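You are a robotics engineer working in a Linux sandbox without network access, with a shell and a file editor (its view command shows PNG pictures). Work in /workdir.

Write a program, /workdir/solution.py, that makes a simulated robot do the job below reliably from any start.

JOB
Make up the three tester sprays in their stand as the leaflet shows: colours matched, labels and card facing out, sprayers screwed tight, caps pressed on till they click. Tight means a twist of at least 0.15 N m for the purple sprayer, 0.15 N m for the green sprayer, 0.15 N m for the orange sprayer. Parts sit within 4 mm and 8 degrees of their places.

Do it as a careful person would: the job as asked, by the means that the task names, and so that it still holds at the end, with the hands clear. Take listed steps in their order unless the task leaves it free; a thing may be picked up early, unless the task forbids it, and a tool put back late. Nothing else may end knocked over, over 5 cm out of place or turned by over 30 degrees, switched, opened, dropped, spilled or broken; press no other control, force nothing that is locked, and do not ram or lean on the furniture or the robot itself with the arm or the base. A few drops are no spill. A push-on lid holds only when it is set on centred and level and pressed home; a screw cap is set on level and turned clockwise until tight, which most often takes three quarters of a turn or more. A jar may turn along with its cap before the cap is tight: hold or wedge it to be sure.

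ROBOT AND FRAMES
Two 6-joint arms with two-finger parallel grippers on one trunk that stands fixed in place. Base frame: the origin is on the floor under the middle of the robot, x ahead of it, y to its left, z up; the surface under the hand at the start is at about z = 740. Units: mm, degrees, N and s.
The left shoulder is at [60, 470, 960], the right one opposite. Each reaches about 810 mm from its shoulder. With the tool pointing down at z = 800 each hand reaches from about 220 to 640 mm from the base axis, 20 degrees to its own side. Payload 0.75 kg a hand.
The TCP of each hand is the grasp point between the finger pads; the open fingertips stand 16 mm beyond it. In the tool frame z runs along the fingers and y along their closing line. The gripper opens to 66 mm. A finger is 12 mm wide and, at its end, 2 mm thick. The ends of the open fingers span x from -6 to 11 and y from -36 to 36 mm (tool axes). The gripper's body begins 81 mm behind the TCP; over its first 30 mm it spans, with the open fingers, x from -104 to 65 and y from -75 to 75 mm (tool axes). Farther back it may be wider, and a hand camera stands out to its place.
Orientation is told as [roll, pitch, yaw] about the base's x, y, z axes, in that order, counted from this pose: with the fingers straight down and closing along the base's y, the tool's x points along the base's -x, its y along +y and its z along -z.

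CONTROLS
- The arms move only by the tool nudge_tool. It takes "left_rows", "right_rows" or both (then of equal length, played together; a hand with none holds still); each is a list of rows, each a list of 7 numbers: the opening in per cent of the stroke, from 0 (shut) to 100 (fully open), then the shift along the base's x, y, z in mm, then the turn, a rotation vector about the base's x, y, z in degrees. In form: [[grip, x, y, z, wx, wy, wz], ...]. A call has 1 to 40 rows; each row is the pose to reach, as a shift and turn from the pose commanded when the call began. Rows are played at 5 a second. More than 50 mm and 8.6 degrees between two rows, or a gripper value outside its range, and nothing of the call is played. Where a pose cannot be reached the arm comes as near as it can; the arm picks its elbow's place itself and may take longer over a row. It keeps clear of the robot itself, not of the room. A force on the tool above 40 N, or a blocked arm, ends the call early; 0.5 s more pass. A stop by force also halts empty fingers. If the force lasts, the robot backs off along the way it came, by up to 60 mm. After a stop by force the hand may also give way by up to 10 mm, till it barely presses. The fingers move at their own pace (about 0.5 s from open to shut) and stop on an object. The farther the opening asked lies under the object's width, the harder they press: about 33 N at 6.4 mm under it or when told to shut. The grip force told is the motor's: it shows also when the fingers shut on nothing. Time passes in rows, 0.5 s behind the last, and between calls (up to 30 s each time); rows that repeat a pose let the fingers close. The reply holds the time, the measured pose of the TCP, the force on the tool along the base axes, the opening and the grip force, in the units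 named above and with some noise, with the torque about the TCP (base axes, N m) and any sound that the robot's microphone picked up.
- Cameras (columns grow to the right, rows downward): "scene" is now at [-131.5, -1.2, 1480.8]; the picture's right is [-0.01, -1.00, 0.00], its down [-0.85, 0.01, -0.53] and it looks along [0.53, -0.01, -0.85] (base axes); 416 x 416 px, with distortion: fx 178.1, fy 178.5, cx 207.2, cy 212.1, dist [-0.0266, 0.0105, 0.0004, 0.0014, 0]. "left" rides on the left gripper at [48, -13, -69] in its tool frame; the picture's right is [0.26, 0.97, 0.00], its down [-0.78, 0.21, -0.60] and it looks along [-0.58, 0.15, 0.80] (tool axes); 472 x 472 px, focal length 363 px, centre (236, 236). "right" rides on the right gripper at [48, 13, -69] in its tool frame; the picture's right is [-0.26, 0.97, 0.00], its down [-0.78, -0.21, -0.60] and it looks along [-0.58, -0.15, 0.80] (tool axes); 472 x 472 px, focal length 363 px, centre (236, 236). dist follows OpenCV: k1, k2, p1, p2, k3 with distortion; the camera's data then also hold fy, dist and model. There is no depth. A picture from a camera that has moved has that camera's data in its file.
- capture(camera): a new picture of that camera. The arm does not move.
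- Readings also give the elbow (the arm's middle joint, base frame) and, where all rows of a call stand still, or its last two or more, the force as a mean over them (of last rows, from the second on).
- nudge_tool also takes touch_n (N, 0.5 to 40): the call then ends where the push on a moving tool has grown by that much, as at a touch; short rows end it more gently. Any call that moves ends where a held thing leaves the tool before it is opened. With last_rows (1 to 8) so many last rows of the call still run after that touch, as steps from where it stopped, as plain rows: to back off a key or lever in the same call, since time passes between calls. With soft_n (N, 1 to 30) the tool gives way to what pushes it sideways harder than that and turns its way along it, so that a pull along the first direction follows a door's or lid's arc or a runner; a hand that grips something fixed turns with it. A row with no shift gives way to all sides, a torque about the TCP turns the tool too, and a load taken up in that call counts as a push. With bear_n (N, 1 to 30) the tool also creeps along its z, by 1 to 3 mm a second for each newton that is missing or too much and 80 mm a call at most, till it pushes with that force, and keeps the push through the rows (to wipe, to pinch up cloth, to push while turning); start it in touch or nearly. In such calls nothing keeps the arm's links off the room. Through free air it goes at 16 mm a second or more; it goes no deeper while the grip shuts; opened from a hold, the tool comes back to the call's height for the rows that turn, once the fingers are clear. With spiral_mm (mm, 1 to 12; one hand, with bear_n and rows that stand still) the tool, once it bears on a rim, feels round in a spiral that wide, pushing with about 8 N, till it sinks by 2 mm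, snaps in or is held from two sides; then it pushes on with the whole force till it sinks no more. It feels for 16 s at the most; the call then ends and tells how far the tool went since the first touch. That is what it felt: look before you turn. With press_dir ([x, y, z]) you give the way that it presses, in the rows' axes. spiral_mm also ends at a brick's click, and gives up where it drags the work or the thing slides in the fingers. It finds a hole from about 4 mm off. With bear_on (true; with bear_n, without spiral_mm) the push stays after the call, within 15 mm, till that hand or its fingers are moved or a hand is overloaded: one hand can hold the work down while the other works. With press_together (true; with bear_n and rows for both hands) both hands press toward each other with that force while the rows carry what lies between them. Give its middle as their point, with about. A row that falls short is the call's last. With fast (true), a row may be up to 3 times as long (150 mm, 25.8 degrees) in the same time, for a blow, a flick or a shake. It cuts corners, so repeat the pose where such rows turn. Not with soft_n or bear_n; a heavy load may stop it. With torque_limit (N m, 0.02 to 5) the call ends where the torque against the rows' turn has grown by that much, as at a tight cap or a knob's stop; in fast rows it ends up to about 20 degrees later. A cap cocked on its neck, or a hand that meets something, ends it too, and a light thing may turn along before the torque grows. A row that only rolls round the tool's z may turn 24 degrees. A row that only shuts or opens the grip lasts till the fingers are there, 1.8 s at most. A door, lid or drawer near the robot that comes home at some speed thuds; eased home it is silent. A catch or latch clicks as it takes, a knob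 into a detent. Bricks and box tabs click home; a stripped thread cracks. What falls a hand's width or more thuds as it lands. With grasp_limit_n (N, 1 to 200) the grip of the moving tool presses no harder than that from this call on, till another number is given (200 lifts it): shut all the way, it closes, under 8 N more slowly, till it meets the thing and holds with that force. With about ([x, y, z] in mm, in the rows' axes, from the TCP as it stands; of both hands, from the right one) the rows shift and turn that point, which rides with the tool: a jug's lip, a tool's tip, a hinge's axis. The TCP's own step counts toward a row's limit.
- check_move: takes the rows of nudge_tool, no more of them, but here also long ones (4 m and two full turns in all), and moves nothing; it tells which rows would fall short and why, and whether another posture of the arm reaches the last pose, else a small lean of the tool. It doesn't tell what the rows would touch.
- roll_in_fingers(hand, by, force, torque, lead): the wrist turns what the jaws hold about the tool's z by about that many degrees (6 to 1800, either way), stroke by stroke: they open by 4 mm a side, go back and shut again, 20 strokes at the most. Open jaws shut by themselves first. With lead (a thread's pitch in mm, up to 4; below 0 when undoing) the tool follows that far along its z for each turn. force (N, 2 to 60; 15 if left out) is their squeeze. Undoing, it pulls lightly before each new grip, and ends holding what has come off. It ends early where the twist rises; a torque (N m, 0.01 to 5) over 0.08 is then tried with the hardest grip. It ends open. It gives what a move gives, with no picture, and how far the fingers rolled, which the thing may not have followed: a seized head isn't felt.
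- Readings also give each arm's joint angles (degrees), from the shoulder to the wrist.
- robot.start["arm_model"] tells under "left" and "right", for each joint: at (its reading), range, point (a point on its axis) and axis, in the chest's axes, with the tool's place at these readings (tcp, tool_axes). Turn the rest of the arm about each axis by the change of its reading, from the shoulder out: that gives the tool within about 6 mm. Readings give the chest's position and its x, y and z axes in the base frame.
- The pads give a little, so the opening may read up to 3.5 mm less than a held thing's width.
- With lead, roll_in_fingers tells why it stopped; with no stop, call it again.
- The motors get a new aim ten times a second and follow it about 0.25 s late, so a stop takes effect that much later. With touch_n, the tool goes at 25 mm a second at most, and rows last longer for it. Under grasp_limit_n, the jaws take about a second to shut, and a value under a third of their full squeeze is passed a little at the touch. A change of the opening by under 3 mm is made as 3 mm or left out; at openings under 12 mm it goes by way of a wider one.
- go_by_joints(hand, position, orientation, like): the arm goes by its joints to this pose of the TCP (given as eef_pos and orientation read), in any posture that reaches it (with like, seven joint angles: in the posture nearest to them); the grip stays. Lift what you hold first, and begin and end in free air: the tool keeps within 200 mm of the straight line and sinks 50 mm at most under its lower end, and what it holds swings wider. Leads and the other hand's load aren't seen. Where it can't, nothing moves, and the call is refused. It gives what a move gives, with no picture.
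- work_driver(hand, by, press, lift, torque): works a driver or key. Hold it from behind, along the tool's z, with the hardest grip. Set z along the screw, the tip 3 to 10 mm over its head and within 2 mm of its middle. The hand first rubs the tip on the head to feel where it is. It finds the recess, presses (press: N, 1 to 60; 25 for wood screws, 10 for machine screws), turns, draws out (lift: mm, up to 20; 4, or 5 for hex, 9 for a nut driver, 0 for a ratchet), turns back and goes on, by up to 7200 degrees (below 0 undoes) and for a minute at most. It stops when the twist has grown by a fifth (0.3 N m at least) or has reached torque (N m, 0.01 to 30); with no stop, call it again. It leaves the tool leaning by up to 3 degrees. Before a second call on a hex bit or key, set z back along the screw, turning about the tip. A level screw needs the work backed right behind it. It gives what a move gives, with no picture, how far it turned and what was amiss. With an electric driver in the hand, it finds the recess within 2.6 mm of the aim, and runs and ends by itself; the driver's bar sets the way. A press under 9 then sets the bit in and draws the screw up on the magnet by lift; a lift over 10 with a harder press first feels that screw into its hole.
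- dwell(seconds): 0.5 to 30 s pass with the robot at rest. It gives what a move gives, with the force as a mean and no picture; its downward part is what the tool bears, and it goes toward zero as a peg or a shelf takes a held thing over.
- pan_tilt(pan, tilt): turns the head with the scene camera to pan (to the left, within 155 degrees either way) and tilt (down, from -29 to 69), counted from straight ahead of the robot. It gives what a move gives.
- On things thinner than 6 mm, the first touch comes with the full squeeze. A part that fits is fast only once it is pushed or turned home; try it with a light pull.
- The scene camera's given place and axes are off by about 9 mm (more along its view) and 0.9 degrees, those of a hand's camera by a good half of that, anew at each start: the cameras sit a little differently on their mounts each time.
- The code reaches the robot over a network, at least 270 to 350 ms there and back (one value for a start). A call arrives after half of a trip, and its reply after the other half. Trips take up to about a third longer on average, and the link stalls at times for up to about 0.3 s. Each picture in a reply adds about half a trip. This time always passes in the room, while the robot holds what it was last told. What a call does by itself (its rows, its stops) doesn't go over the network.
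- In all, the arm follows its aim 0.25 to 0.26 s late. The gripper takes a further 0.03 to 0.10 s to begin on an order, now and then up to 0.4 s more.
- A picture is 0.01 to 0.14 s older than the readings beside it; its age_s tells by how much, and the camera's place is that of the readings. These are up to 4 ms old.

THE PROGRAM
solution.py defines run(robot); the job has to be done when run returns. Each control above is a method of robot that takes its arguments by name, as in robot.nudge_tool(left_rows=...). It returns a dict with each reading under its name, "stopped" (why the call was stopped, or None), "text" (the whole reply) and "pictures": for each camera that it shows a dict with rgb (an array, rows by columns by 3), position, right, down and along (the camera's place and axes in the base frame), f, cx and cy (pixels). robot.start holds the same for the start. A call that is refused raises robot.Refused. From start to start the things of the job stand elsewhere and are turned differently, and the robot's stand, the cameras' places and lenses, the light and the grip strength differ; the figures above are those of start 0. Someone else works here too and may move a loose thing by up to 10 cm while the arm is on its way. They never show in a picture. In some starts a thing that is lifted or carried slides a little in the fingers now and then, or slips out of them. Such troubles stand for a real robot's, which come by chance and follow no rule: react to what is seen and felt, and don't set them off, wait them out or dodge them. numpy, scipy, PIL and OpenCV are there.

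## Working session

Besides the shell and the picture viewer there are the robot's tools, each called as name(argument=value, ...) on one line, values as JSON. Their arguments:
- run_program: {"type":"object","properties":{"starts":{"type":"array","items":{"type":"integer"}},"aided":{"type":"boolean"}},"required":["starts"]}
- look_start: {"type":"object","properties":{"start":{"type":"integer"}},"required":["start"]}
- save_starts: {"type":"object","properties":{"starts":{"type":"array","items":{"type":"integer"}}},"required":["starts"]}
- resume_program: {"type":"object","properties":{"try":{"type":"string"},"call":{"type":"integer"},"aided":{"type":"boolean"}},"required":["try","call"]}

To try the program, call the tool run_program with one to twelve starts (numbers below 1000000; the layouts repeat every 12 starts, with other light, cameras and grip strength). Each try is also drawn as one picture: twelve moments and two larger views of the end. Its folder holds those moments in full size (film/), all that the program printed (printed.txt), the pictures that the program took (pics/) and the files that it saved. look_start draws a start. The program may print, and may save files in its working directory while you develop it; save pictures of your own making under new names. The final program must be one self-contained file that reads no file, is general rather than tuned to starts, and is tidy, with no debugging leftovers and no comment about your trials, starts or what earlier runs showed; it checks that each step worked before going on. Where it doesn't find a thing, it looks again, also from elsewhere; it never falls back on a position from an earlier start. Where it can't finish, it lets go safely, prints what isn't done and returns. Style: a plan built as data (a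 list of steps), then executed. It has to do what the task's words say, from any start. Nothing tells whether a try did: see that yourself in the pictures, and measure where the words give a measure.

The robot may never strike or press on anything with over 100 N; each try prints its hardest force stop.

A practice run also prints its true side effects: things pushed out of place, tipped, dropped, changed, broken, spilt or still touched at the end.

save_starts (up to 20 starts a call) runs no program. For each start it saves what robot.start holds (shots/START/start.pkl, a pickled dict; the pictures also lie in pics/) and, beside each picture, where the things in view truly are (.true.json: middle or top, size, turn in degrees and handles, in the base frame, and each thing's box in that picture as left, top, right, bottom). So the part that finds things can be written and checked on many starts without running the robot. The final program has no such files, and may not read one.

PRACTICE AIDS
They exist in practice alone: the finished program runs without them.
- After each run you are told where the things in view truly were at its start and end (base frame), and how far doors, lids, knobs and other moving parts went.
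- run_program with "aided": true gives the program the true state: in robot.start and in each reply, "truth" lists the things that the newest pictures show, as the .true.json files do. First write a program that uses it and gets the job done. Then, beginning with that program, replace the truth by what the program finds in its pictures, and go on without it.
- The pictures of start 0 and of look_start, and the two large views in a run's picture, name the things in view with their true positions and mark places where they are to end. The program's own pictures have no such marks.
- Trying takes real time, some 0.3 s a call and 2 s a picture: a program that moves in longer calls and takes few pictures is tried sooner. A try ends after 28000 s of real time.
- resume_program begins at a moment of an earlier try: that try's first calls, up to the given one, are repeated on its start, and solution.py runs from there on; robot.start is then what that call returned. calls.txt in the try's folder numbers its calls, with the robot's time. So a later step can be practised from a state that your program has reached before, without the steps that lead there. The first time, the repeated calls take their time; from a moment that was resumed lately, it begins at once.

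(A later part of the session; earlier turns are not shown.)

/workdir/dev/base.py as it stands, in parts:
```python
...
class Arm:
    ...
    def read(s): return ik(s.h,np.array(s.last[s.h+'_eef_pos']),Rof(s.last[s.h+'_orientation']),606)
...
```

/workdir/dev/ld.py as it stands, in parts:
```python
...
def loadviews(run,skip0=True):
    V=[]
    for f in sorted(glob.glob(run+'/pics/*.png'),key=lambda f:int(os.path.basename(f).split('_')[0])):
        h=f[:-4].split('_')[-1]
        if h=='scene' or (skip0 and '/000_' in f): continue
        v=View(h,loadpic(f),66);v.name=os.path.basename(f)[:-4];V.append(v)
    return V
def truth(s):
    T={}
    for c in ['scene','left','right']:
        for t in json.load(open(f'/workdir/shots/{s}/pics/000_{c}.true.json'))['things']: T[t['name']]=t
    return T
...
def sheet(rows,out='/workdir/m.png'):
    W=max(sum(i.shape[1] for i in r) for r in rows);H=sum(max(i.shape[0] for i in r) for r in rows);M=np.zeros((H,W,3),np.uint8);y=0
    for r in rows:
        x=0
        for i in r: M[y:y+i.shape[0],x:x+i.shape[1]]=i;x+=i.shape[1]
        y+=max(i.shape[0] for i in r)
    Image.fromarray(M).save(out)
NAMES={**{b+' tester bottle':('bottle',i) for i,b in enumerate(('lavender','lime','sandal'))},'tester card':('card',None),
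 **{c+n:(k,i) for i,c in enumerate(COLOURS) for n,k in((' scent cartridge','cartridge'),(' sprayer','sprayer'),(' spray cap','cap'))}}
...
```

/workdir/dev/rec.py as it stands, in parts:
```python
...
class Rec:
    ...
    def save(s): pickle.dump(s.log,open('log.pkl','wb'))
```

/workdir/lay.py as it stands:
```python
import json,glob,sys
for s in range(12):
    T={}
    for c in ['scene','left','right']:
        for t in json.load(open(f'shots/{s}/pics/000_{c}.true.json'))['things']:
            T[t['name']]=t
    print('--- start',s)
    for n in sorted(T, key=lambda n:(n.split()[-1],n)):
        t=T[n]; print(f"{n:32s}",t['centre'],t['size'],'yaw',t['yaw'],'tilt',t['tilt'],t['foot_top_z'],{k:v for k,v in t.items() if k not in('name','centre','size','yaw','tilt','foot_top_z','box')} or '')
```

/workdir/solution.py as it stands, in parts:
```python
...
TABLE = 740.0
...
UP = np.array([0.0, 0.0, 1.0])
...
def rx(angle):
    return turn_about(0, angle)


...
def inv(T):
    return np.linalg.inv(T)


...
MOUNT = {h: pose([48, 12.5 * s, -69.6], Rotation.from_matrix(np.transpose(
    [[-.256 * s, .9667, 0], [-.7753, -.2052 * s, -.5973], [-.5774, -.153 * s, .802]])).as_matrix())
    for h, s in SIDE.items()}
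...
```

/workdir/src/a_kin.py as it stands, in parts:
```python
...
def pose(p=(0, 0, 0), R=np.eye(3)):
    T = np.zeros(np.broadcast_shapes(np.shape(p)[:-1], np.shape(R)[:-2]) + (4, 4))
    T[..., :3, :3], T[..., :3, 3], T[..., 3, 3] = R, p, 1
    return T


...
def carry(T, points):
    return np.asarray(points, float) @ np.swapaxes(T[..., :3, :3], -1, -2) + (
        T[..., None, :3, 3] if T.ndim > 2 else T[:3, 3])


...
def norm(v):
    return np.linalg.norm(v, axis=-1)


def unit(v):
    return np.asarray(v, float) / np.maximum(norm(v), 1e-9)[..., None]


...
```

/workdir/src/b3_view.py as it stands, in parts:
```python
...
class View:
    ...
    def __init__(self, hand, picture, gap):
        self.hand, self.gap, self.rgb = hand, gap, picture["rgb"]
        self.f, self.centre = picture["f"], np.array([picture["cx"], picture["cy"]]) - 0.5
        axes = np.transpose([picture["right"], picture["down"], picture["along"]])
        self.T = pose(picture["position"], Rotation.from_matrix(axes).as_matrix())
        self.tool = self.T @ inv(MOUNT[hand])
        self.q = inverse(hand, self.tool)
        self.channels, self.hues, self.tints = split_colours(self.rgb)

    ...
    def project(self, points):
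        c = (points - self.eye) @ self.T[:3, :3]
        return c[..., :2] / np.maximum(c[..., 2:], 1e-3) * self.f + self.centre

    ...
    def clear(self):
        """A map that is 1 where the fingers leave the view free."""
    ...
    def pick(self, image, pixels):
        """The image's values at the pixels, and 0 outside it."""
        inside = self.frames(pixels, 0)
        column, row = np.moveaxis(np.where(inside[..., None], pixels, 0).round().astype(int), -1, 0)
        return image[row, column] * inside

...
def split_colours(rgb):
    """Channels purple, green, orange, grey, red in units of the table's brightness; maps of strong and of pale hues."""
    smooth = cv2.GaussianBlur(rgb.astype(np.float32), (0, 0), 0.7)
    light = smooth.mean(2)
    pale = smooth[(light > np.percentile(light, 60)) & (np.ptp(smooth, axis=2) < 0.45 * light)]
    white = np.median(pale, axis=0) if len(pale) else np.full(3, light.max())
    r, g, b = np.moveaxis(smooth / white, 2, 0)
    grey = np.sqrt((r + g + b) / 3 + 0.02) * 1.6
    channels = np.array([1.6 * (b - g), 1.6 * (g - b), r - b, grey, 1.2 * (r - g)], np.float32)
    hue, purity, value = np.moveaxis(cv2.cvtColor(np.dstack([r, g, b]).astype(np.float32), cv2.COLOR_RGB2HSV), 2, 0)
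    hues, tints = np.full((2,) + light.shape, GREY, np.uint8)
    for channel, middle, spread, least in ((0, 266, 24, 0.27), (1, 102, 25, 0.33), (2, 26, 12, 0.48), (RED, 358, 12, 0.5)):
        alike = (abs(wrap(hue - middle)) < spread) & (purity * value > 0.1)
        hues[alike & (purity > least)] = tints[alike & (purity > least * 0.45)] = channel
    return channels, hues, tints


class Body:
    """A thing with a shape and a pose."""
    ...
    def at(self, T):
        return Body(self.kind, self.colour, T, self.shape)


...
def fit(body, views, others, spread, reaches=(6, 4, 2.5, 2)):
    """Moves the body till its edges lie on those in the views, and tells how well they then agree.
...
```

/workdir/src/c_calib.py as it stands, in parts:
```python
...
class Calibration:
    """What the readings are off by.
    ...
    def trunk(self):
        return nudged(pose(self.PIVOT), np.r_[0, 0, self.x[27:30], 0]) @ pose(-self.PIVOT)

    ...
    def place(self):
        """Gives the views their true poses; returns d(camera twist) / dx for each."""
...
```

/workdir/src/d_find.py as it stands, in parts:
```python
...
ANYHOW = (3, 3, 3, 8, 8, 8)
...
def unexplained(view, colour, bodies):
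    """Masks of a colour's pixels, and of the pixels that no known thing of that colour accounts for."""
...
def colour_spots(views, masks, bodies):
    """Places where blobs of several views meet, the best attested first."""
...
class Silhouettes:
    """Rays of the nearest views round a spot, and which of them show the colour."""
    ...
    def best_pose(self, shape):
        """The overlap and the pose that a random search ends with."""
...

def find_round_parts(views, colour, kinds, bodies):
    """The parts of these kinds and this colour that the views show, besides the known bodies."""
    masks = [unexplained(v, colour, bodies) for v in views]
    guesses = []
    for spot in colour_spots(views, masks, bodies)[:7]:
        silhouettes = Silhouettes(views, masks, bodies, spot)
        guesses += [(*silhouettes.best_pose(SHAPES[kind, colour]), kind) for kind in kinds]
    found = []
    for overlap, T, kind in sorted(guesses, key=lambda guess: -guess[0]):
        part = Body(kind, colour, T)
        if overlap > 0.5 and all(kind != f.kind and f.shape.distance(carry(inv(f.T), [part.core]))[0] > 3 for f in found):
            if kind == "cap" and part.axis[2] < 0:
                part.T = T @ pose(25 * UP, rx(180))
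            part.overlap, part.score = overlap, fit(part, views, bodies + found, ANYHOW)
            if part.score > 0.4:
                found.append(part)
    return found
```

View /workdir/m.png

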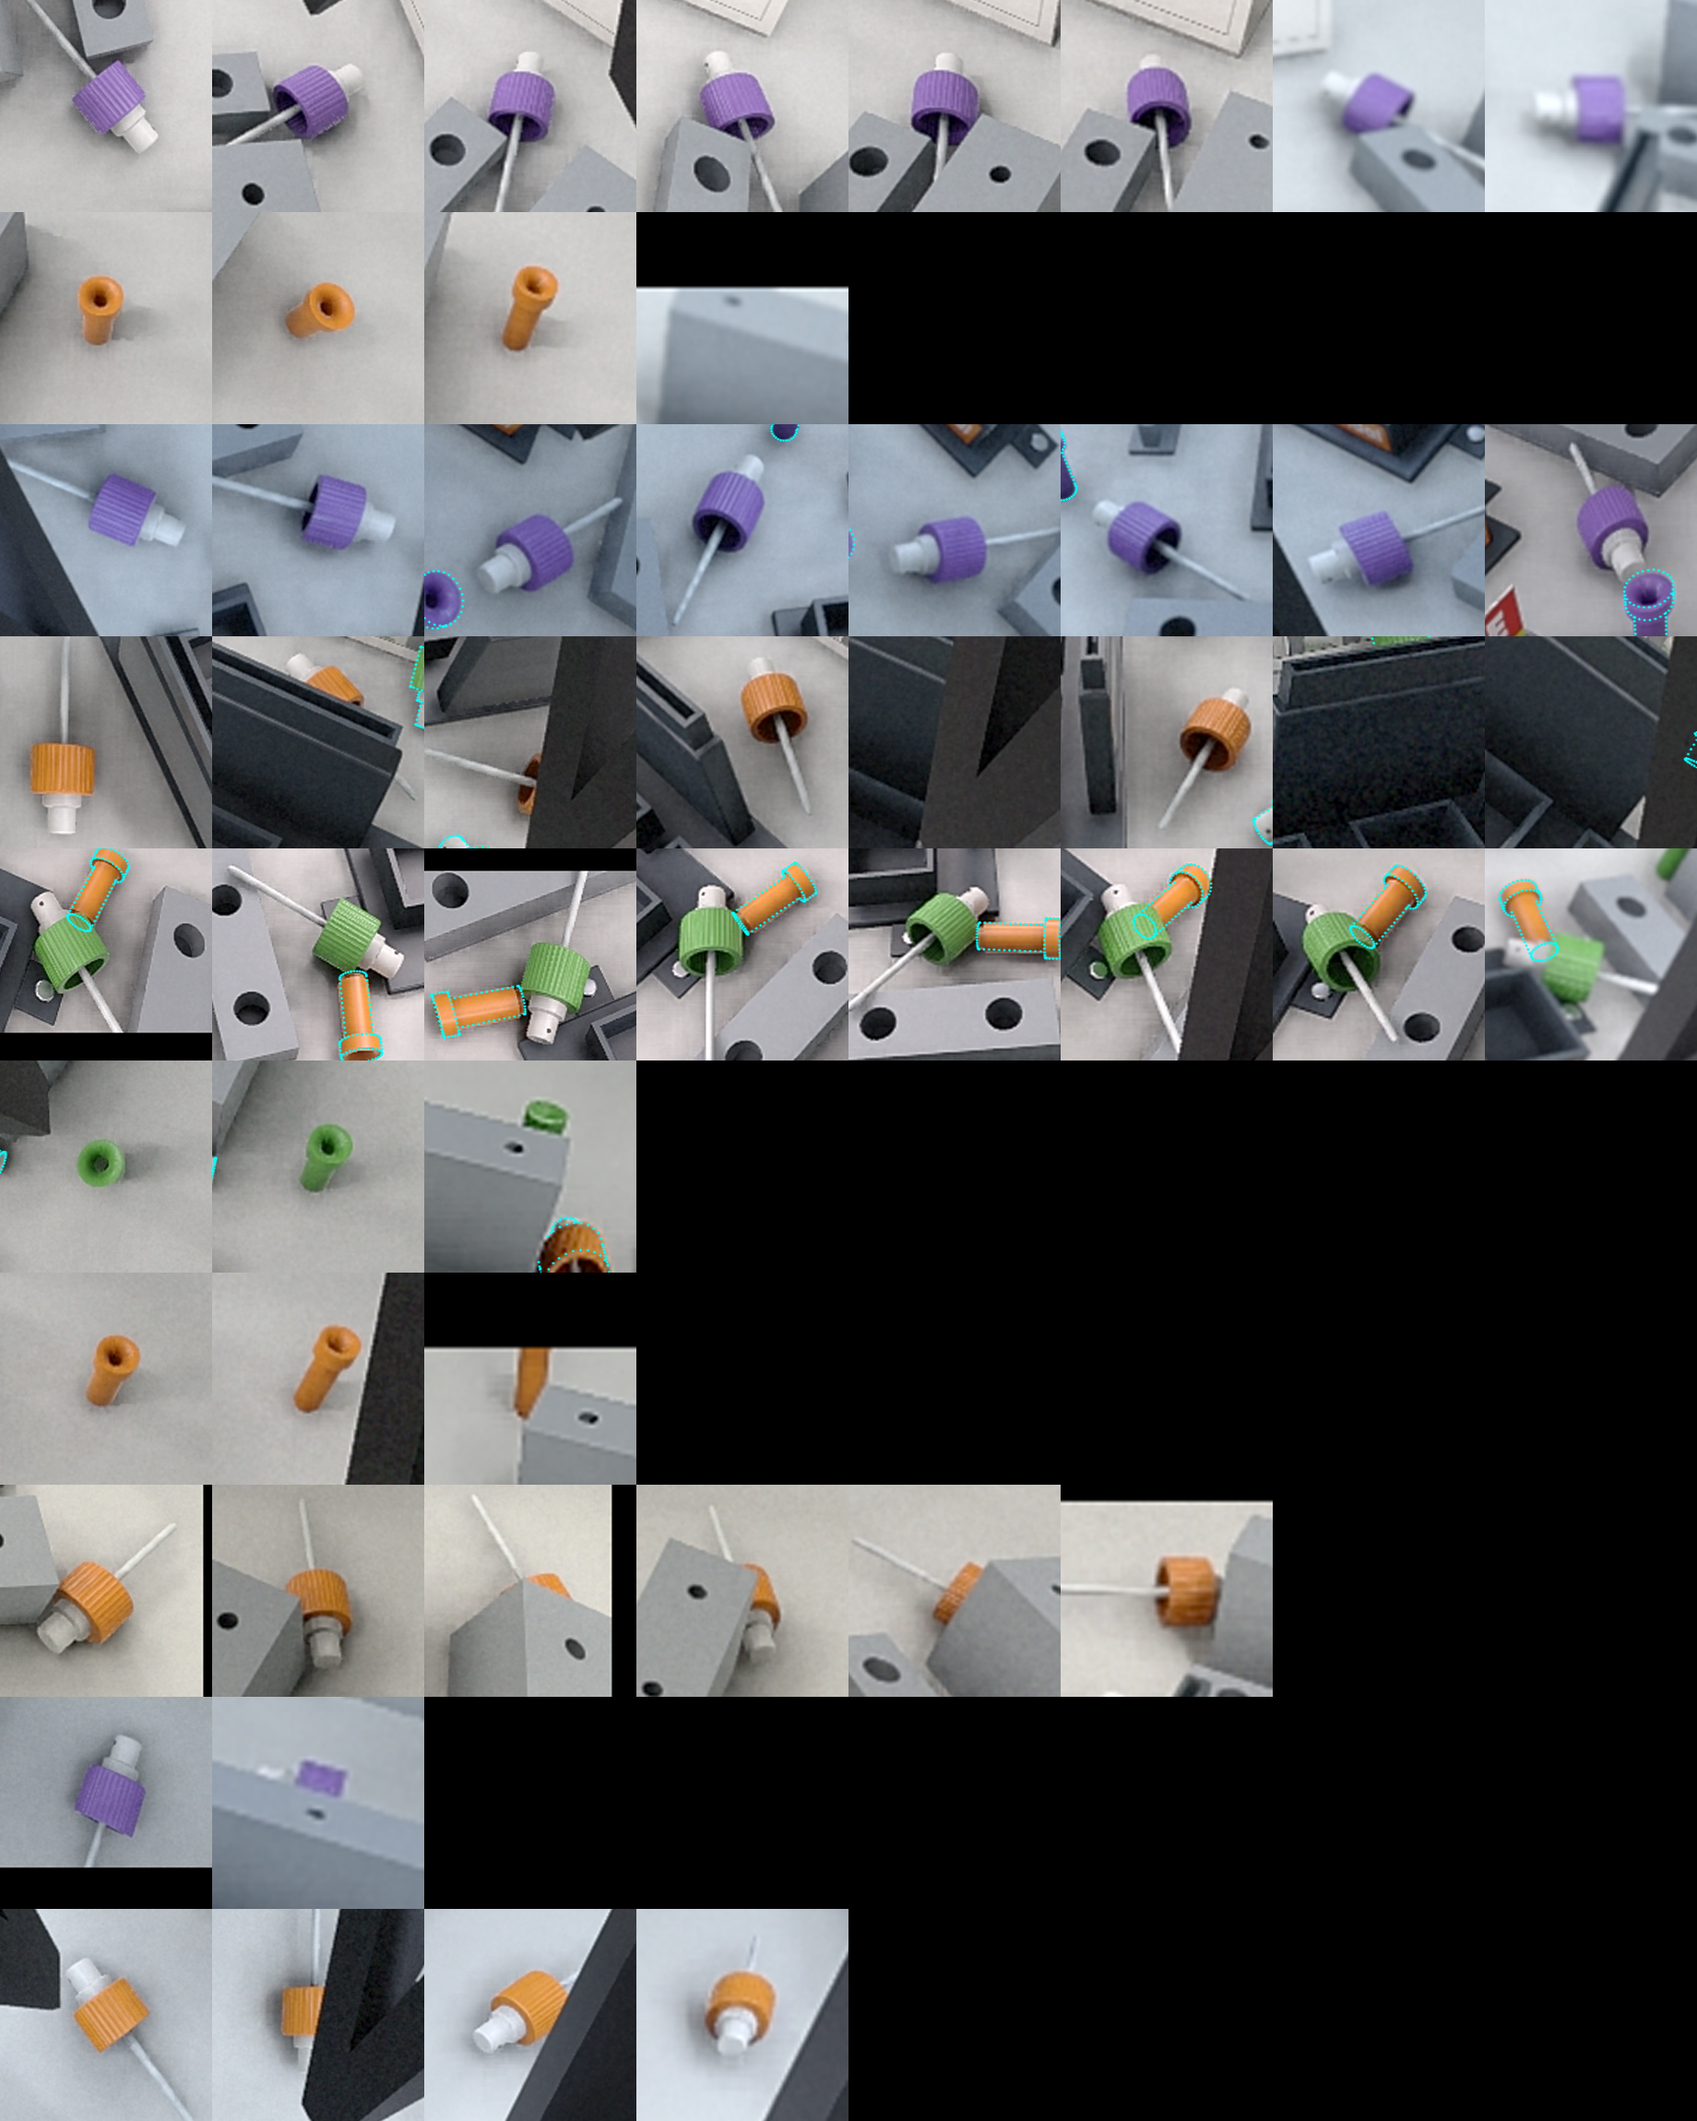

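```bash
cd /workdir && cat > dev/t2.py <<'E'
exec(open('/workdir/dev/ld.py').read())
RUNS={0:'005_start0',1:'005_start1',2:'007_start14',3:'005_start3',4:'005_start4',5:'007_start17',7:'005_start7',9:'007_start21',11:'005_start11'}
for a in sys.argv[1:]:
    s,col=map(int,a.split(','));run=RUNS[s]
    x,cloud,B,Ts=pickle.load(open(f'/tmp/find_{run}.pkl','rb'));B=[Body(*b) for b in B[:8]];V=loadviews('runs/'+run)[:18]
    for v,T in zip(V,Ts): v.T=T;v.tool=T@inv(MOUNT[v.hand])
    masks=[unexplained(v,col,B) for v in V];print(a)
    for spot in colour_spots(V,masks,B):
        sil=Silhouettes(V,masks,B,spot);r=[]
        for k in('cap','cartridge','sprayer'):
            o,T=sil.best_pose(SHAPES[k,col]);r+=[o,fit(Body(k,col,T),V,B,ANYHOW)]
        r.append(fit(Body(k,col,T@pose(23.5*UP,rx(180))),V,B,ANYHOW))
        print('  ',spot.round(),np.array(r))
E
python3 dev/t2.py 1,0 1,2 2,0 3,2 4,1 7,1 7,2 9,2 11,0 11,2
```

```text
1,0
   [ 451. -148.  754.] [0.91 0.71 0.72 0.21 0.77 0.15 0.13]
   [385.   6. 770.] [0.66 0.25 0.79 0.66 0.57 0.07 0.07]
   [ 655. -258.  758.] [0.76 0.4  0.61 0.21 0.88 0.32 0.61]
   [799.  41. 857.] [0.19 0.28 0.26 0.28 0.17 0.13 0.1 ]
   [389.  16. 755.] [0.59 0.21 0.64 0.68 0.53 0.07 0.08]
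1,2
   [552. -60. 772.] [0.7  0.39 0.53 0.22 0.77 0.67 0.41]
   [ 440. -202.  754.] [0.93 0.83 0.74 0.21 0.78 0.13 0.14]
   [768. -19. 804.] [0.66 0.45 0.66 0.3  0.65 0.21 0.23]
   [794. -55. 853.] [0.26 0.26 0.34 0.24 0.23 0.16 0.08]
   [ 775. -132.  822.] [0.31 0.19 0.37 0.13 0.32 0.23 0.18]
   [ 760. -139.  791.] [0.17 0.12 0.33 0.28 0.17 0.15 0.12]
   [565. -69. 752.] [0.61 0.25 0.6  0.24 0.61 0.17 0.27]
   [ 611. -395.  766.] [0.7  0.25 0.88 0.74 0.64 0.08 0.09]
   [549. -50. 782.] [0.65 0.39 0.51 0.17 0.63 0.25 0.22]
   [537. 344. 850.] [0.52 0.19 0.49 0.2  0.53 0.16 0.14]
   [800.  94. 857.] [0.18 0.18 0.22 0.32 0.15 0.16 0.11]
   [555. -73. 765.] [0.6  0.23 0.55 0.21 0.64 0.24 0.21]
2,0
   [ 453. -197.  760.] [0.74 0.29 0.57 0.16 0.84 0.31 0.6 ]
   [352. -44. 754.] [0.9  0.67 0.74 0.23 0.75 0.11 0.11]
   [ 395. -152.  770.] [0.67 0.2  0.82 0.64 0.58 0.11 0.09]
   [ 402. -156.  755.] [0.64 0.23 0.75 0.66 0.58 0.06 0.09]
   [746.  70. 857.] [0.21 0.14 0.29 0.23 0.18 0.11 0.07]
   [ 393. -149.  745.] [0.5  0.2  0.64 0.31 0.45 0.09 0.08]
3,2
   [399. 110. 751.] [0.92 0.89 0.71 0.22 0.78 0.14 0.17]
   [ 703. -149.  804.] [0.71 0.39 0.64 0.26 0.67 0.2  0.24]
   [ 702. -272.  791.] [0.25 0.15 0.41 0.25 0.26 0.2  0.23]
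   [727. -35. 856.] [0.22 0.16 0.3  0.24 0.2  0.05 0.06]
   [ 613. -129.  759.] [0.69 0.4  0.58 0.19 0.85 0.34 0.66]
   [ 720. -262.  822.] [0.31 0.21 0.4  0.2  0.33 0.29 0.23]
   [ 733. -185.  852.] [0.3  0.2  0.36 0.25 0.27 0.1  0.08]
   [ 302. -273.  769.] [0.65 0.34 0.85 0.71 0.58 0.1  0.09]
   [501. 311. 815.] [0.42 0.17 0.4  0.13 0.46 0.18 0.18]
   [404. 107. 770.] [0.71 0.89 0.67 0.24 0.62 0.23 0.13]
   [ 796. -201.  747.] [0.48 0.15 0.49 0.1  0.51 0.16 0.15]
   [ 646. -197.  867.] [0.42 0.14 0.41 0.09 0.37 0.12 0.12]
   [ 658. -211.  855.] [0.46 0.14 0.47 0.13 0.43 0.14 0.12]
   [ 604. -113.  774.] [0.57 0.23 0.53 0.21 0.58 0.12 0.19]
   [ 659. -189.  865.] [0.55 0.14 0.54 0.11 0.53 0.12 0.13]
   [499. 300. 849.] [0.54 0.27 0.47 0.22 0.58 0.24 0.19]
   [498. 293. 765.] [0.53 0.23 0.56 0.13 0.57 0.12 0.14]
   [ 605. -140.  775.] [0.58 0.2  0.55 0.25 0.58 0.21 0.2 ]
4,1
   [ 526. -199.  761.] [0.75 0.29 0.59 0.18 0.86 0.35 0.72]
   [ 595. -323.  770.] [0.72 0.43 0.79 0.67 0.63 0.14 0.15]
   [465. 219. 756.] [0.77 0.77 0.7  0.16 0.65 0.11 0.1 ]
   [769.  75. 857.] [0.18 0.2  0.25 0.26 0.15 0.23 0.13]
   [ 521. -199.  744.] [0.66 0.34 0.58 0.19 0.71 0.22 0.56]
   [ 594. -327.  786.] [0.59 0.26 0.6  0.17 0.56 0.1  0.19]
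   [470. 220. 741.] [0.7  0.75 0.7  0.25 0.62 0.1  0.13]
   [ 713. -106.  820.] [0.2  0.26 0.24 0.27 0.18 0.23 0.19]
   [ 516. -187.  771.] [0.55 0.24 0.51 0.18 0.53 0.15 0.24]
   [ 603. -331.  760.] [0.59 0.35 0.67 0.6  0.55 0.1  0.09]
7,1
   [ 499. -159.  754.] [0.8  0.83 0.66 0.23 0.69 0.2  0.17]
   [ 721. -161.  794.] [0.2  0.23 0.31 0.28 0.2  0.26 0.27]
   [757.  23. 857.] [0.22 0.23 0.27 0.29 0.2  0.1  0.2 ]
   [ 321. -232.  759.] [0.83 0.36 0.6  0.21 0.91 0.63 0.32]
   [ 475. -401.  782.] [0.67 0.48 0.64 0.4  0.54 0.13 0.12]
7,2
   [726. -63. 805.] [0.65 0.4  0.62 0.29 0.63 0.21 0.21]
   [659. 220. 752.] [0.92 0.86 0.69 0.35 0.77 0.16 0.16]
   [ 719. -185.  792.] [0.22 0.17 0.33 0.27 0.23 0.23 0.22]
   [ 444. -319.  759.] [0.7  0.39 0.55 0.25 0.8  0.77 0.34]
   [ 737. -175.  823.] [0.3  0.28 0.4  0.28 0.32 0.28 0.23]
   [ 755. -100.  852.] [0.33 0.18 0.4  0.27 0.3  0.13 0.16]
   [757.  50. 857.] [0.21 0.19 0.25 0.22 0.18 0.12 0.16]
   [736. -55. 796.] [0.63 0.47 0.58 0.23 0.63 0.2  0.24]
   [ 661. -440.  761.] [0.65 0.37 0.91 0.8  0.61 0.2  0.12]
   [ 660. -439.  777.] [0.68 0.36 0.75 0.33 0.62 0.13 0.11]
   [751. -69. 787.] [0.52 0.38 0.5  0.14 0.56 0.17 0.18]
   [ 829. -230.  774.] [0.41 0.26 0.51 0.28 0.38 0.15 0.15]
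   [646. 209. 764.] [0.65 0.58 0.51 0.18 0.59 0.22 0.17]
   [769. -89. 766.] [0.48 0.13 0.46 0.12 0.5  0.18 0.16]
   [ 805. -113.  740.] [0.37 0.1  0.36 0.08 0.39 0.18 0.17]
   [ 451. -305.  766.] [0.52 0.32 0.42 0.15 0.56 0.23 0.21]
9,2
   [443.  48. 754.] [0.87 0.84 0.72 0.23 0.76 0.13 0.13]
   [735.  30. 804.] [0.61 0.36 0.61 0.24 0.6  0.2  0.21]
   [722. -91. 791.] [0.2  0.21 0.37 0.34 0.21 0.26 0.22]
   [740. -83. 822.] [0.3  0.29 0.38 0.23 0.33 0.27 0.24]
   [ 393. -283.  769.] [0.65 0.25 0.83 0.71 0.58 0.08 0.09]
   [ 667. -354.  750.] [0.62 0.29 0.63 0.26 0.56 0.13 0.11]
   [761.  -7. 852.] [0.34 0.33 0.44 0.25 0.3  0.17 0.17]
   [ 651. -352.  769.] [0.69 0.38 0.57 0.31 0.69 0.56 0.24]
   [ 392. -286.  749.] [0.56 0.19 0.74 0.72 0.56 0.1  0.08]
   [ 647. -328.  765.] [0.77 0.22 0.68 0.32 0.77 0.26 0.15]
   [771. 142. 856.] [0.2  0.25 0.27 0.2  0.18 0.14 0.21]
   [ 653. -347.  756.] [0.78 0.39 0.63 0.22 0.9  0.62 0.3 ]
11,0
   [555.   0. 752.] [0.91 0.78 0.72 0.24 0.77 0.15 0.12]
   [ 616. -366.  767.] [0.64 0.26 0.86 0.73 0.55 0.11 0.12]
   [746. -10. 857.] [0.2  0.15 0.26 0.22 0.18 0.14 0.13]
   [ 706. -142.  796.] [0.17 0.21 0.25 0.26 0.18 0.17 0.18]
   [ 621. -363.  753.] [0.64 0.25 0.85 0.73 0.59 0.09 0.12]
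   [ 498. -552.  762.] [0.8  0.58 0.6  0.28 0.81 0.38 0.75]
   [ 628. -371.  741.] [0.49 0.23 0.5  0.35 0.52 0.11 0.1 ]
11,2
   [ 701. -190.  791.] [0.19 0.18 0.3  0.3  0.19 0.26 0.24]
   [613. 140. 752.] [0.88 0.81 0.69 0.26 0.74 0.15 0.16]
   [715. -69. 803.] [0.65 0.38 0.64 0.25 0.64 0.19 0.25]
   [ 720. -181.  823.] [0.3  0.29 0.37 0.3  0.32 0.28 0.22]
   [ 610. -170.  771.] [0.62 0.32 0.75 0.69 0.57 0.08 0.1 ]
   [748.  43. 857.] [0.19 0.16 0.23 0.23 0.17 0.04 0.08]
   [ 740. -106.  852.] [0.29 0.19 0.37 0.21 0.26 0.09 0.12]
   [495. 258. 832.] [0.66 0.19 0.53 0.16 0.7  0.21 0.15]
   [ 289. -161.  762.] [0.77 0.42 0.58 0.15 0.85 0.61 0.37]
   [ 288. -161.  745.] [0.77 0.44 0.65 0.25 0.8  0.59 0.35]
   [701. -63. 817.] [0.62 0.31 0.59 0.27 0.58 0.14 0.12]
   [725. -77. 793.] [0.62 0.42 0.6  0.22 0.6  0.23 0.24]
   [495. 245. 768.] [0.41 0.15 0.41 0.12 0.41 0.17 0.21]
   [502. 240. 756.] [0.43 0.2  0.47 0.18 0.4  0.17 0.12]
   [ 297. -145.  777.] [0.55 0.17 0.58 0.31 0.52 0.17 0.11]
   [497. 260. 817.] [0.56 0.24 0.48 0.17 0.55 0.19 0.22]
   [710. -89. 797.] [0.56 0.39 0.56 0.2  0.51 0.13 0.12]
   [763. -69. 774.] [0.51 0.14 0.45 0.14 0.53 0.13 0.17]
   [705. -79. 808.] [0.62 0.39 0.6  0.24 0.59 0.19 0.16]
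   [723. -59. 793.] [0.63 0.42 0.57 0.14 0.63 0.23 0.24]
```

```bash
cd /workdir && python3 - <<'E'
s=open('src/d_find.py').read()
old=s[s.index('def find_round_parts'):]
new='''def end_for_end(part):
    """The sprayer or cap turned over, with its coloured part in the same place."""
    return part.at(part.T @ pose(2 * part.shape.blocks[0, 2] * UP, rx(180)))


def guess_round_parts(views, colour, kinds, bodies):
    """What the views may show of these kinds and this colour besides the known bodies: (merit, part), best first."""
    masks = [unexplained(v, colour, bodies) for v in views]
    guesses = []
    for spot in colour_spots(views, masks, bodies)[:25]:
        silhouettes = Silhouettes(views, masks, bodies, spot)
        for kind in kinds:
            overlap, T = silhouettes.best_pose(SHAPES[kind, colour])
            part = Body(kind, colour, T)
            if overlap > 0.62:
                ways = [part, end_for_end(part)] if kind == "sprayer" else [part]
                guesses += [(overlap + fit(way, views, bodies, ANYHOW), way) for way in ways]
    best = []
    for merit, part in sorted(guesses, key=lambda guess: -guess[0]):
        if all(part.kind != b.kind and b.shape.distance(carry(inv(b.T), [part.core]))[0] > 3 for _, b in best):
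            best.append((merit, part))
    return best


class Clutter:
    """The distance to the things that are no part of the job: what is dark or vivid, and the leaflet."""
    LOW, CELL, SIZE = np.array([100.0, -760, TABLE]), 10.0, (90, 152, 45)

    def __init__(self, views, cloud, bodies):
        cells = self.LOW + self.CELL * np.indices(self.SIZE).reshape(3, -1).T
        filled = self.bold(views, cells, bodies) | self.board(cloud, cells)
        filled |= (cells[:, 0] < 170) & (cells[:, 2] < 850)
        self.filled = np.maximum.accumulate(filled.reshape(self.SIZE)[..., ::-1], 2)[..., ::-1]
        self.field = ndimage.distance_transform_edt(~self.filled, self.CELL) - self.CELL / 2

    def bold(self, views, cells, bodies):
        low = (cells[:, 2] > TABLE + 25) & (cells[:, 2] < TABLE + 170)
        votes, seen = np.zeros((2, len(cells)))
        for view in views:
            pixels = view.project(cells[low])
            open_view = view.clear.copy()
            for body in bodies:
                for block in body.shape.blocks:
                    corners = carry(body.T, block[:3] + (block[3:6] + 3) * list(itertools.product((-1, 1), repeat=3)))
                    if ((corners - view.eye) @ view.T[:3, 2]).min() > 10:
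                        cv2.fillConvexPoly(open_view, cv2.convexHull(view.project(corners).astype(np.int32)), 0)
            counts = view.pick(open_view, pixels)
            seen[low] += counts
            votes[low] += counts * view.pick(view.bold, pixels)
        filled = ((votes >= 3) & (votes > 0.8 * seen)).reshape(self.SIZE)
        return ndimage.maximum_filter(ndimage.binary_opening(filled, np.ones((2, 2, 2))), (1, 1, 7)).ravel()

    @staticmethod
    def board(cloud, cells):
        cloud = cloud[cloud[:, 2] > TABLE + 15]
        picks = cloud[np.random.default_rng(0).integers(len(cloud), size=(400, 3))]
        normals = unit(np.cross(picks[:, 1] - picks[:, 0], picks[:, 2] - picks[:, 0]))
        on = (abs(np.einsum("kni,ki->kn", cloud - picks[:, :1], normals)) < 3) & (norm(normals) > 0.5)[:, None]
        points = cloud[on[on.sum(1).argmax()]]
        normal = np.linalg.svd(points - points.mean(0))[2][2]
        axes = np.transpose([normal * np.sign(normal[2]), unit(np.cross(UP, normal))])
        ends = np.percentile((points - points.mean(0)) @ axes[:, 1], (1, 99))
        depth, across = ((cells - points.mean(0)) @ axes).T
        return (depth < 0) & (across > ends[0] - 35) & (across < ends[1] + 35) & (cells[:, 2] < TABLE + 290)

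    def distance(self, points):
        return ndimage.map_coordinates(self.field, ((points - self.LOW) / self.CELL).T, order=1, mode="nearest")
'''
s=s.replace(old,new)
open('src/d_find.py','w').write(s)
s=open('src/b3_view.py').read()
s=s.replace("self.channels, self.hues, self.tints = split_colours(self.rgb)","self.channels, self.hues, self.tints, self.bold = split_colours(self.rgb)")
s=s.replace("    return channels, hues, tints\n","    return channels, hues, tints, cv2.dilate(((purity > 0.3) | (value < 0.45)).astype(np.uint8), np.ones((7, 7)))\n")
open('src/b3_view.py','w').write(s)
E
cat > dev/t3.py <<'E'
exec(open('/workdir/dev/ld.py').read())
RUNS={0:'005_start0',1:'005_start1',2:'007_start14',3:'005_start3',4:'005_start4',5:'007_start17',7:'005_start7',9:'007_start21',11:'005_start11'}
ims=[]
for s,run in RUNS.items():
    x,cloud,B,Ts=pickle.load(open(f'/tmp/find_{run}.pkl','rb'));B=[Body(*b) for b in B[:8]];V=loadviews('runs/'+run)[:18]
    for v,T in zip(V,Ts): v.T=T;v.tool=T@inv(MOUNT[v.hand])
    t=time.time()
    for col in range(3):
        G=guess_round_parts(V,col,('cap','cartridge','sprayer'),B);B+=[b for m,b in G if m>1.25];print(s,[(b.kind,round(float(m),2)) for m,b in G],end=' ')
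    c=Calibration();c.x=x;cloud=carry(c.trunk(),cloud);t1=time.time();C=Clutter(V,cloud,B);print('%.1f %.1f'%(t1-t,time.time()-t1))
    pickle.dump((x,cloud,[(b.kind,b.colour,b.T) for b in B],Ts,C.field),open(f'/tmp/w_{s}.pkl','wb'))
    im=cv2.applyColorMap((C.filled.sum(2)*8).clip(0,255).astype(np.uint8),cv2.COLORMAP_JET)[...,::-1];im=cv2.resize(im,None,fx=4,fy=4,interpolation=0).copy()
    px=lambda p:(int((p[1]+765)*.4),int((p[0]-95)*.4))
    for b in B: cv2.circle(im,px(b.core),4,(255,255,255),-1)
    for p in cloud:
        if p[2]>755: cv2.circle(im,px(p),1,(0,0,0),-1)
    for n,t_ in truth(s).items():
        if n not in NAMES and 'centre' in t_: cv2.circle(im,px(t_['centre']),7,(255,0,255),1)
    ims.append(im[::-1,::-1])
sheet([ims[:3],ims[3:6],ims[6:]])
print([(n,t.get('centre',t.get('top')),t['size']) for n,t in truth(0).items() if n not in NAMES])
E
python3 dev/t3.py
```

```text
0 [('cap', 1.72), ('sprayer', 1.58), ('cartridge', 1.49)] 0 [('sprayer', 1.56), ('cap', 1.5), ('cartridge', 1.44)] 0 [('cap', 1.55), ('cartridge', 1.5), ('sprayer', 1.45)] 11.3 0.7
1 [('cap', 1.62), ('sprayer', 1.49), ('cartridge', 1.45)] 1 [('cap', 1.61), ('cartridge', 1.38), ('sprayer', 0.92)] 1 [('cap', 1.77), ('cartridge', 1.62), ('sprayer', 1.44)] 7.4 0.7
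2 [('cap', 1.57), ('cartridge', 1.46), ('sprayer', 1.45)] 2 [('cap', 1.57), ('cartridge', 1.49), ('sprayer', 1.27)] 2 [('cap', 1.68), ('cartridge', 1.6), ('sprayer', 1.5)] 10.3 0.8
3 [('cap', 1.81), ('sprayer', 1.59), ('cartridge', 1.56)] 3 [('cap', 1.62), ('cartridge', 1.58), ('sprayer', 1.51)] 3 [('cap', 1.8), ('cartridge', 1.56), ('sprayer', 1.5)] 8.4 0.7
4 [('cap', 1.73), ('sprayer', 1.59), ('cartridge', 1.55)] 4 [('sprayer', 1.59), ('cap', 1.54), ('cartridge', 1.46)] 4 [('cap', 1.66), ('sprayer', 1.52), ('cartridge', 1.27)] 9.8 0.7
5 [('cap', 1.77), ('cartridge', 1.55), ('sprayer', 1.53)] 5 [('cap', 1.69), ('sprayer', 1.57), ('cartridge', 1.5)] 5 [('cap', 1.7), ('cartridge', 1.59), ('sprayer', 1.57)] 7.7 0.8
7 [('cap', 1.77), ('sprayer', 1.55), ('cartridge', 1.53)] 7 [('cap', 1.63), ('sprayer', 1.54), ('cartridge', 1.05)] 7 [('cap', 1.79), ('cartridge', 1.71), ('sprayer', 1.57)] 6.6 0.5
9 [('cap', 1.64), ('cartridge', 1.52), ('sprayer', 1.49)] 9 [('cap', 1.66), ('cartridge', 1.51), ('sprayer', 1.45)] 9 [('cap', 1.71), ('cartridge', 1.54), ('sprayer', 1.52)] 8.3 0.7
11 [('cap', 1.7), ('cartridge', 1.59), ('sprayer', 1.56)] 11 [('cap', 1.57), ('sprayer', 1.53), ('cartridge', 1.49)] 11 [('cap', 1.7), ('sprayer', 1.46), ('cartridge', 1.45)] 8.2 0.7
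[('trial floor cleaner bottle', [465.0, 360.0, 813.0], [56.0, 34.0, 146.0]), ('trial bathroom cleaner bottle', [545.0, 360.0, 813.0], [49.0, 35.0, 146.0])]
```

View /workdir/m.png

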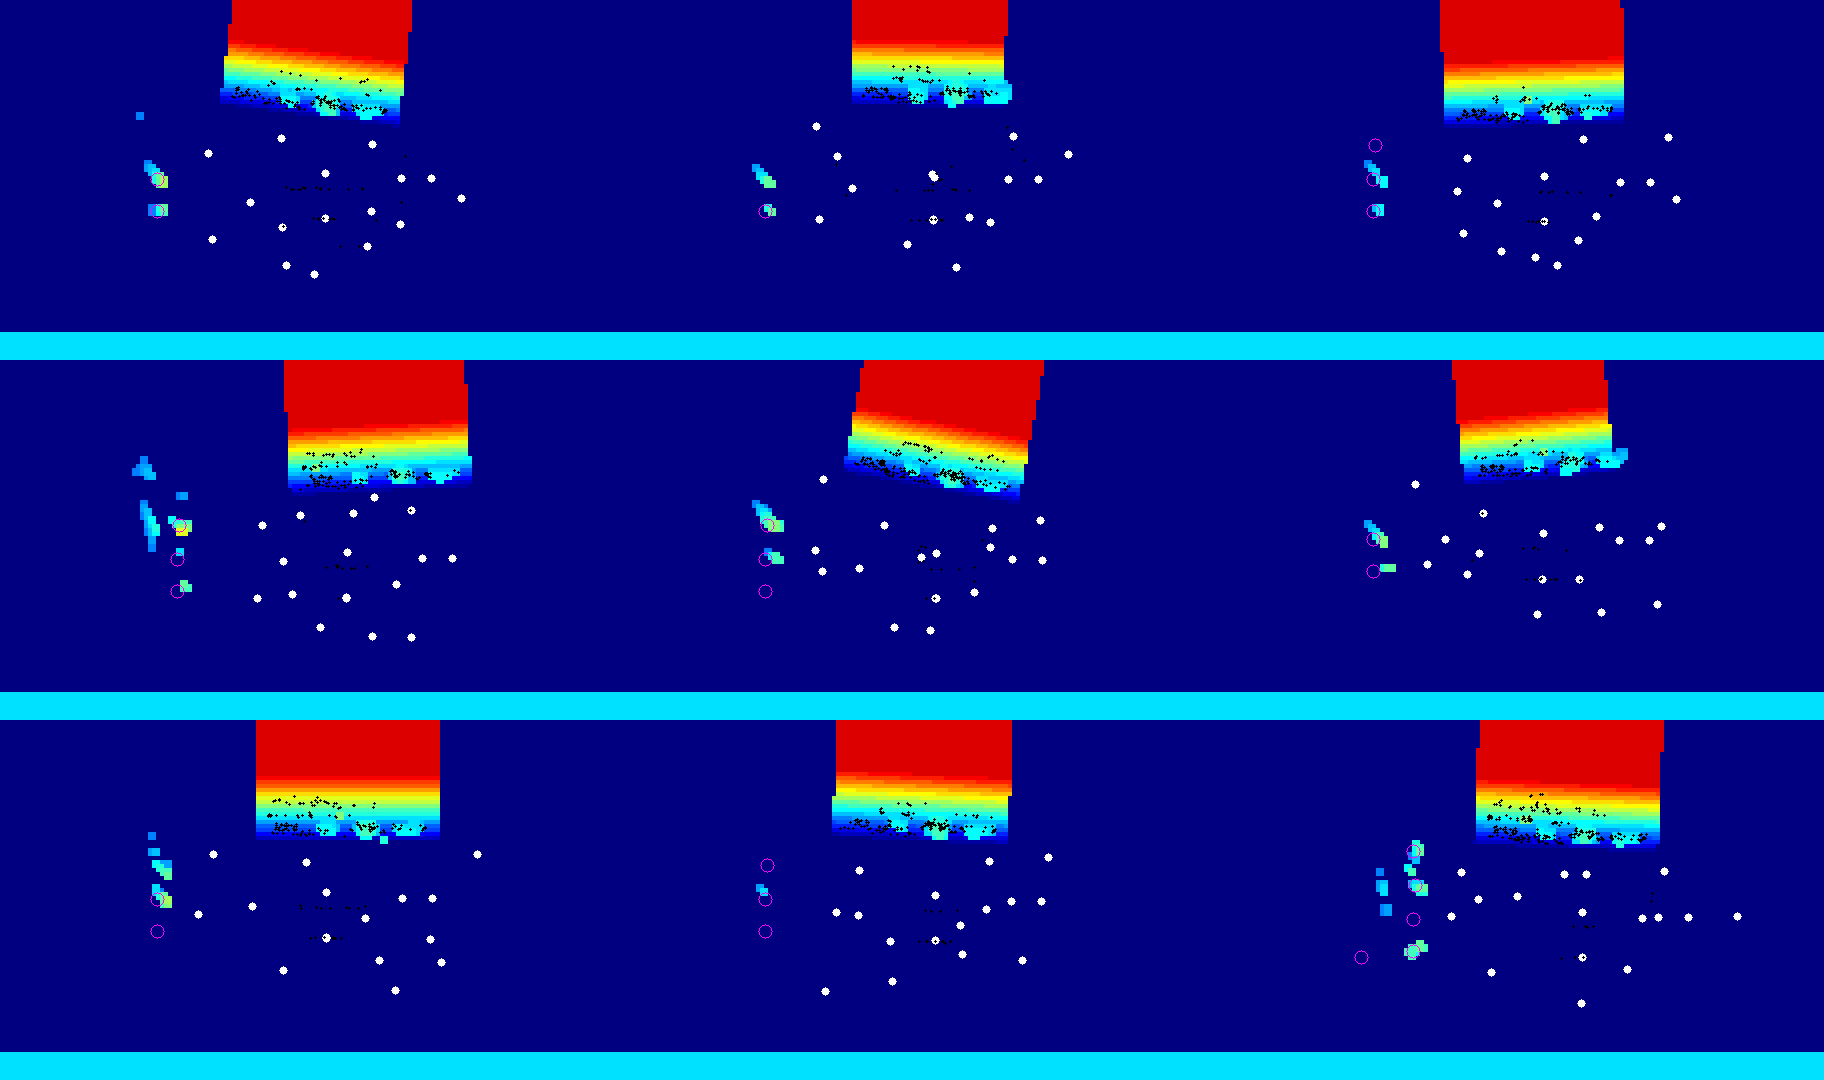

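```bash
cd /workdir && python3 - <<'E'
import json,glob
from PIL import Image
im=Image.new('RGB',(1800,1100))
for k,s in enumerate((8,0)):
    a=Image.open(f'shots/{s}/pics/000_scene.png').convert('RGB').crop((40,20,340,200)).resize((900,540),Image.LANCZOS);im.paste(a,(900*k,0))
    T={}
    for c in ['scene','left','right']:
        for t in json.load(open(f'shots/{s}/pics/000_{c}.true.json'))['things']: T[t['name']]=t
    print(s,[(n,t.get('centre',t.get('top')),t['size']) for n,t in T.items() if not any(w in n for w in('purple','green','orange','tester'))])
fs=sorted(glob.glob('runs/004_start8/pics/*left.png'));print(len(fs))
for k,f in enumerate(fs[:4]): im.paste(Image.open(f).convert('RGB').rotate(180).resize((450,450)),(450*k,560))
im.save('m.png')
E
python3 lay.py | grep -i -v "purple\|green\|orange" | head -5 | cut -c1-300
```

```text
8 [('trial disinfectant price card', [404.0, 618.0, 770.0], [78.0, 1.0, 51.0]), ('trial bathroom cleaner price card', [402.0, 526.0, 770.0], [78.0, 1.0, 51.0]), ('trial disinfectant bottle', [410.0, 745.0, 806.0], [45.0, 45.0, 132.0])]
0 [('trial floor cleaner bottle', [465.0, 360.0, 813.0], [56.0, 34.0, 146.0]), ('trial bathroom cleaner bottle', [545.0, 360.0, 813.0], [49.0, 35.0, 146.0])]
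32
--- start 0
lavender tester bottle           [491.0, 128.0, 786.0] [41.0, 41.0, 92.0] yaw -134.0 tilt 0 [740.0, 832.0] 
lime tester bottle               [613.0, 231.0, 786.0] [41.0, 41.0, 92.0] yaw 11.0 tilt 0 [740.0, 832.0] 
sandal tester bottle             [399.0, 222.0, 786.0] [41.0, 41.0, 92.0] yaw 84.0 tilt 0 [740.0, 832.0] 
trial bathroom cleaner bottle    [545.0, 360.0, 813.0] [49.0, 35.0, 146.0] yaw 80.0 tilt 0 [740.0, 886.0] 
```

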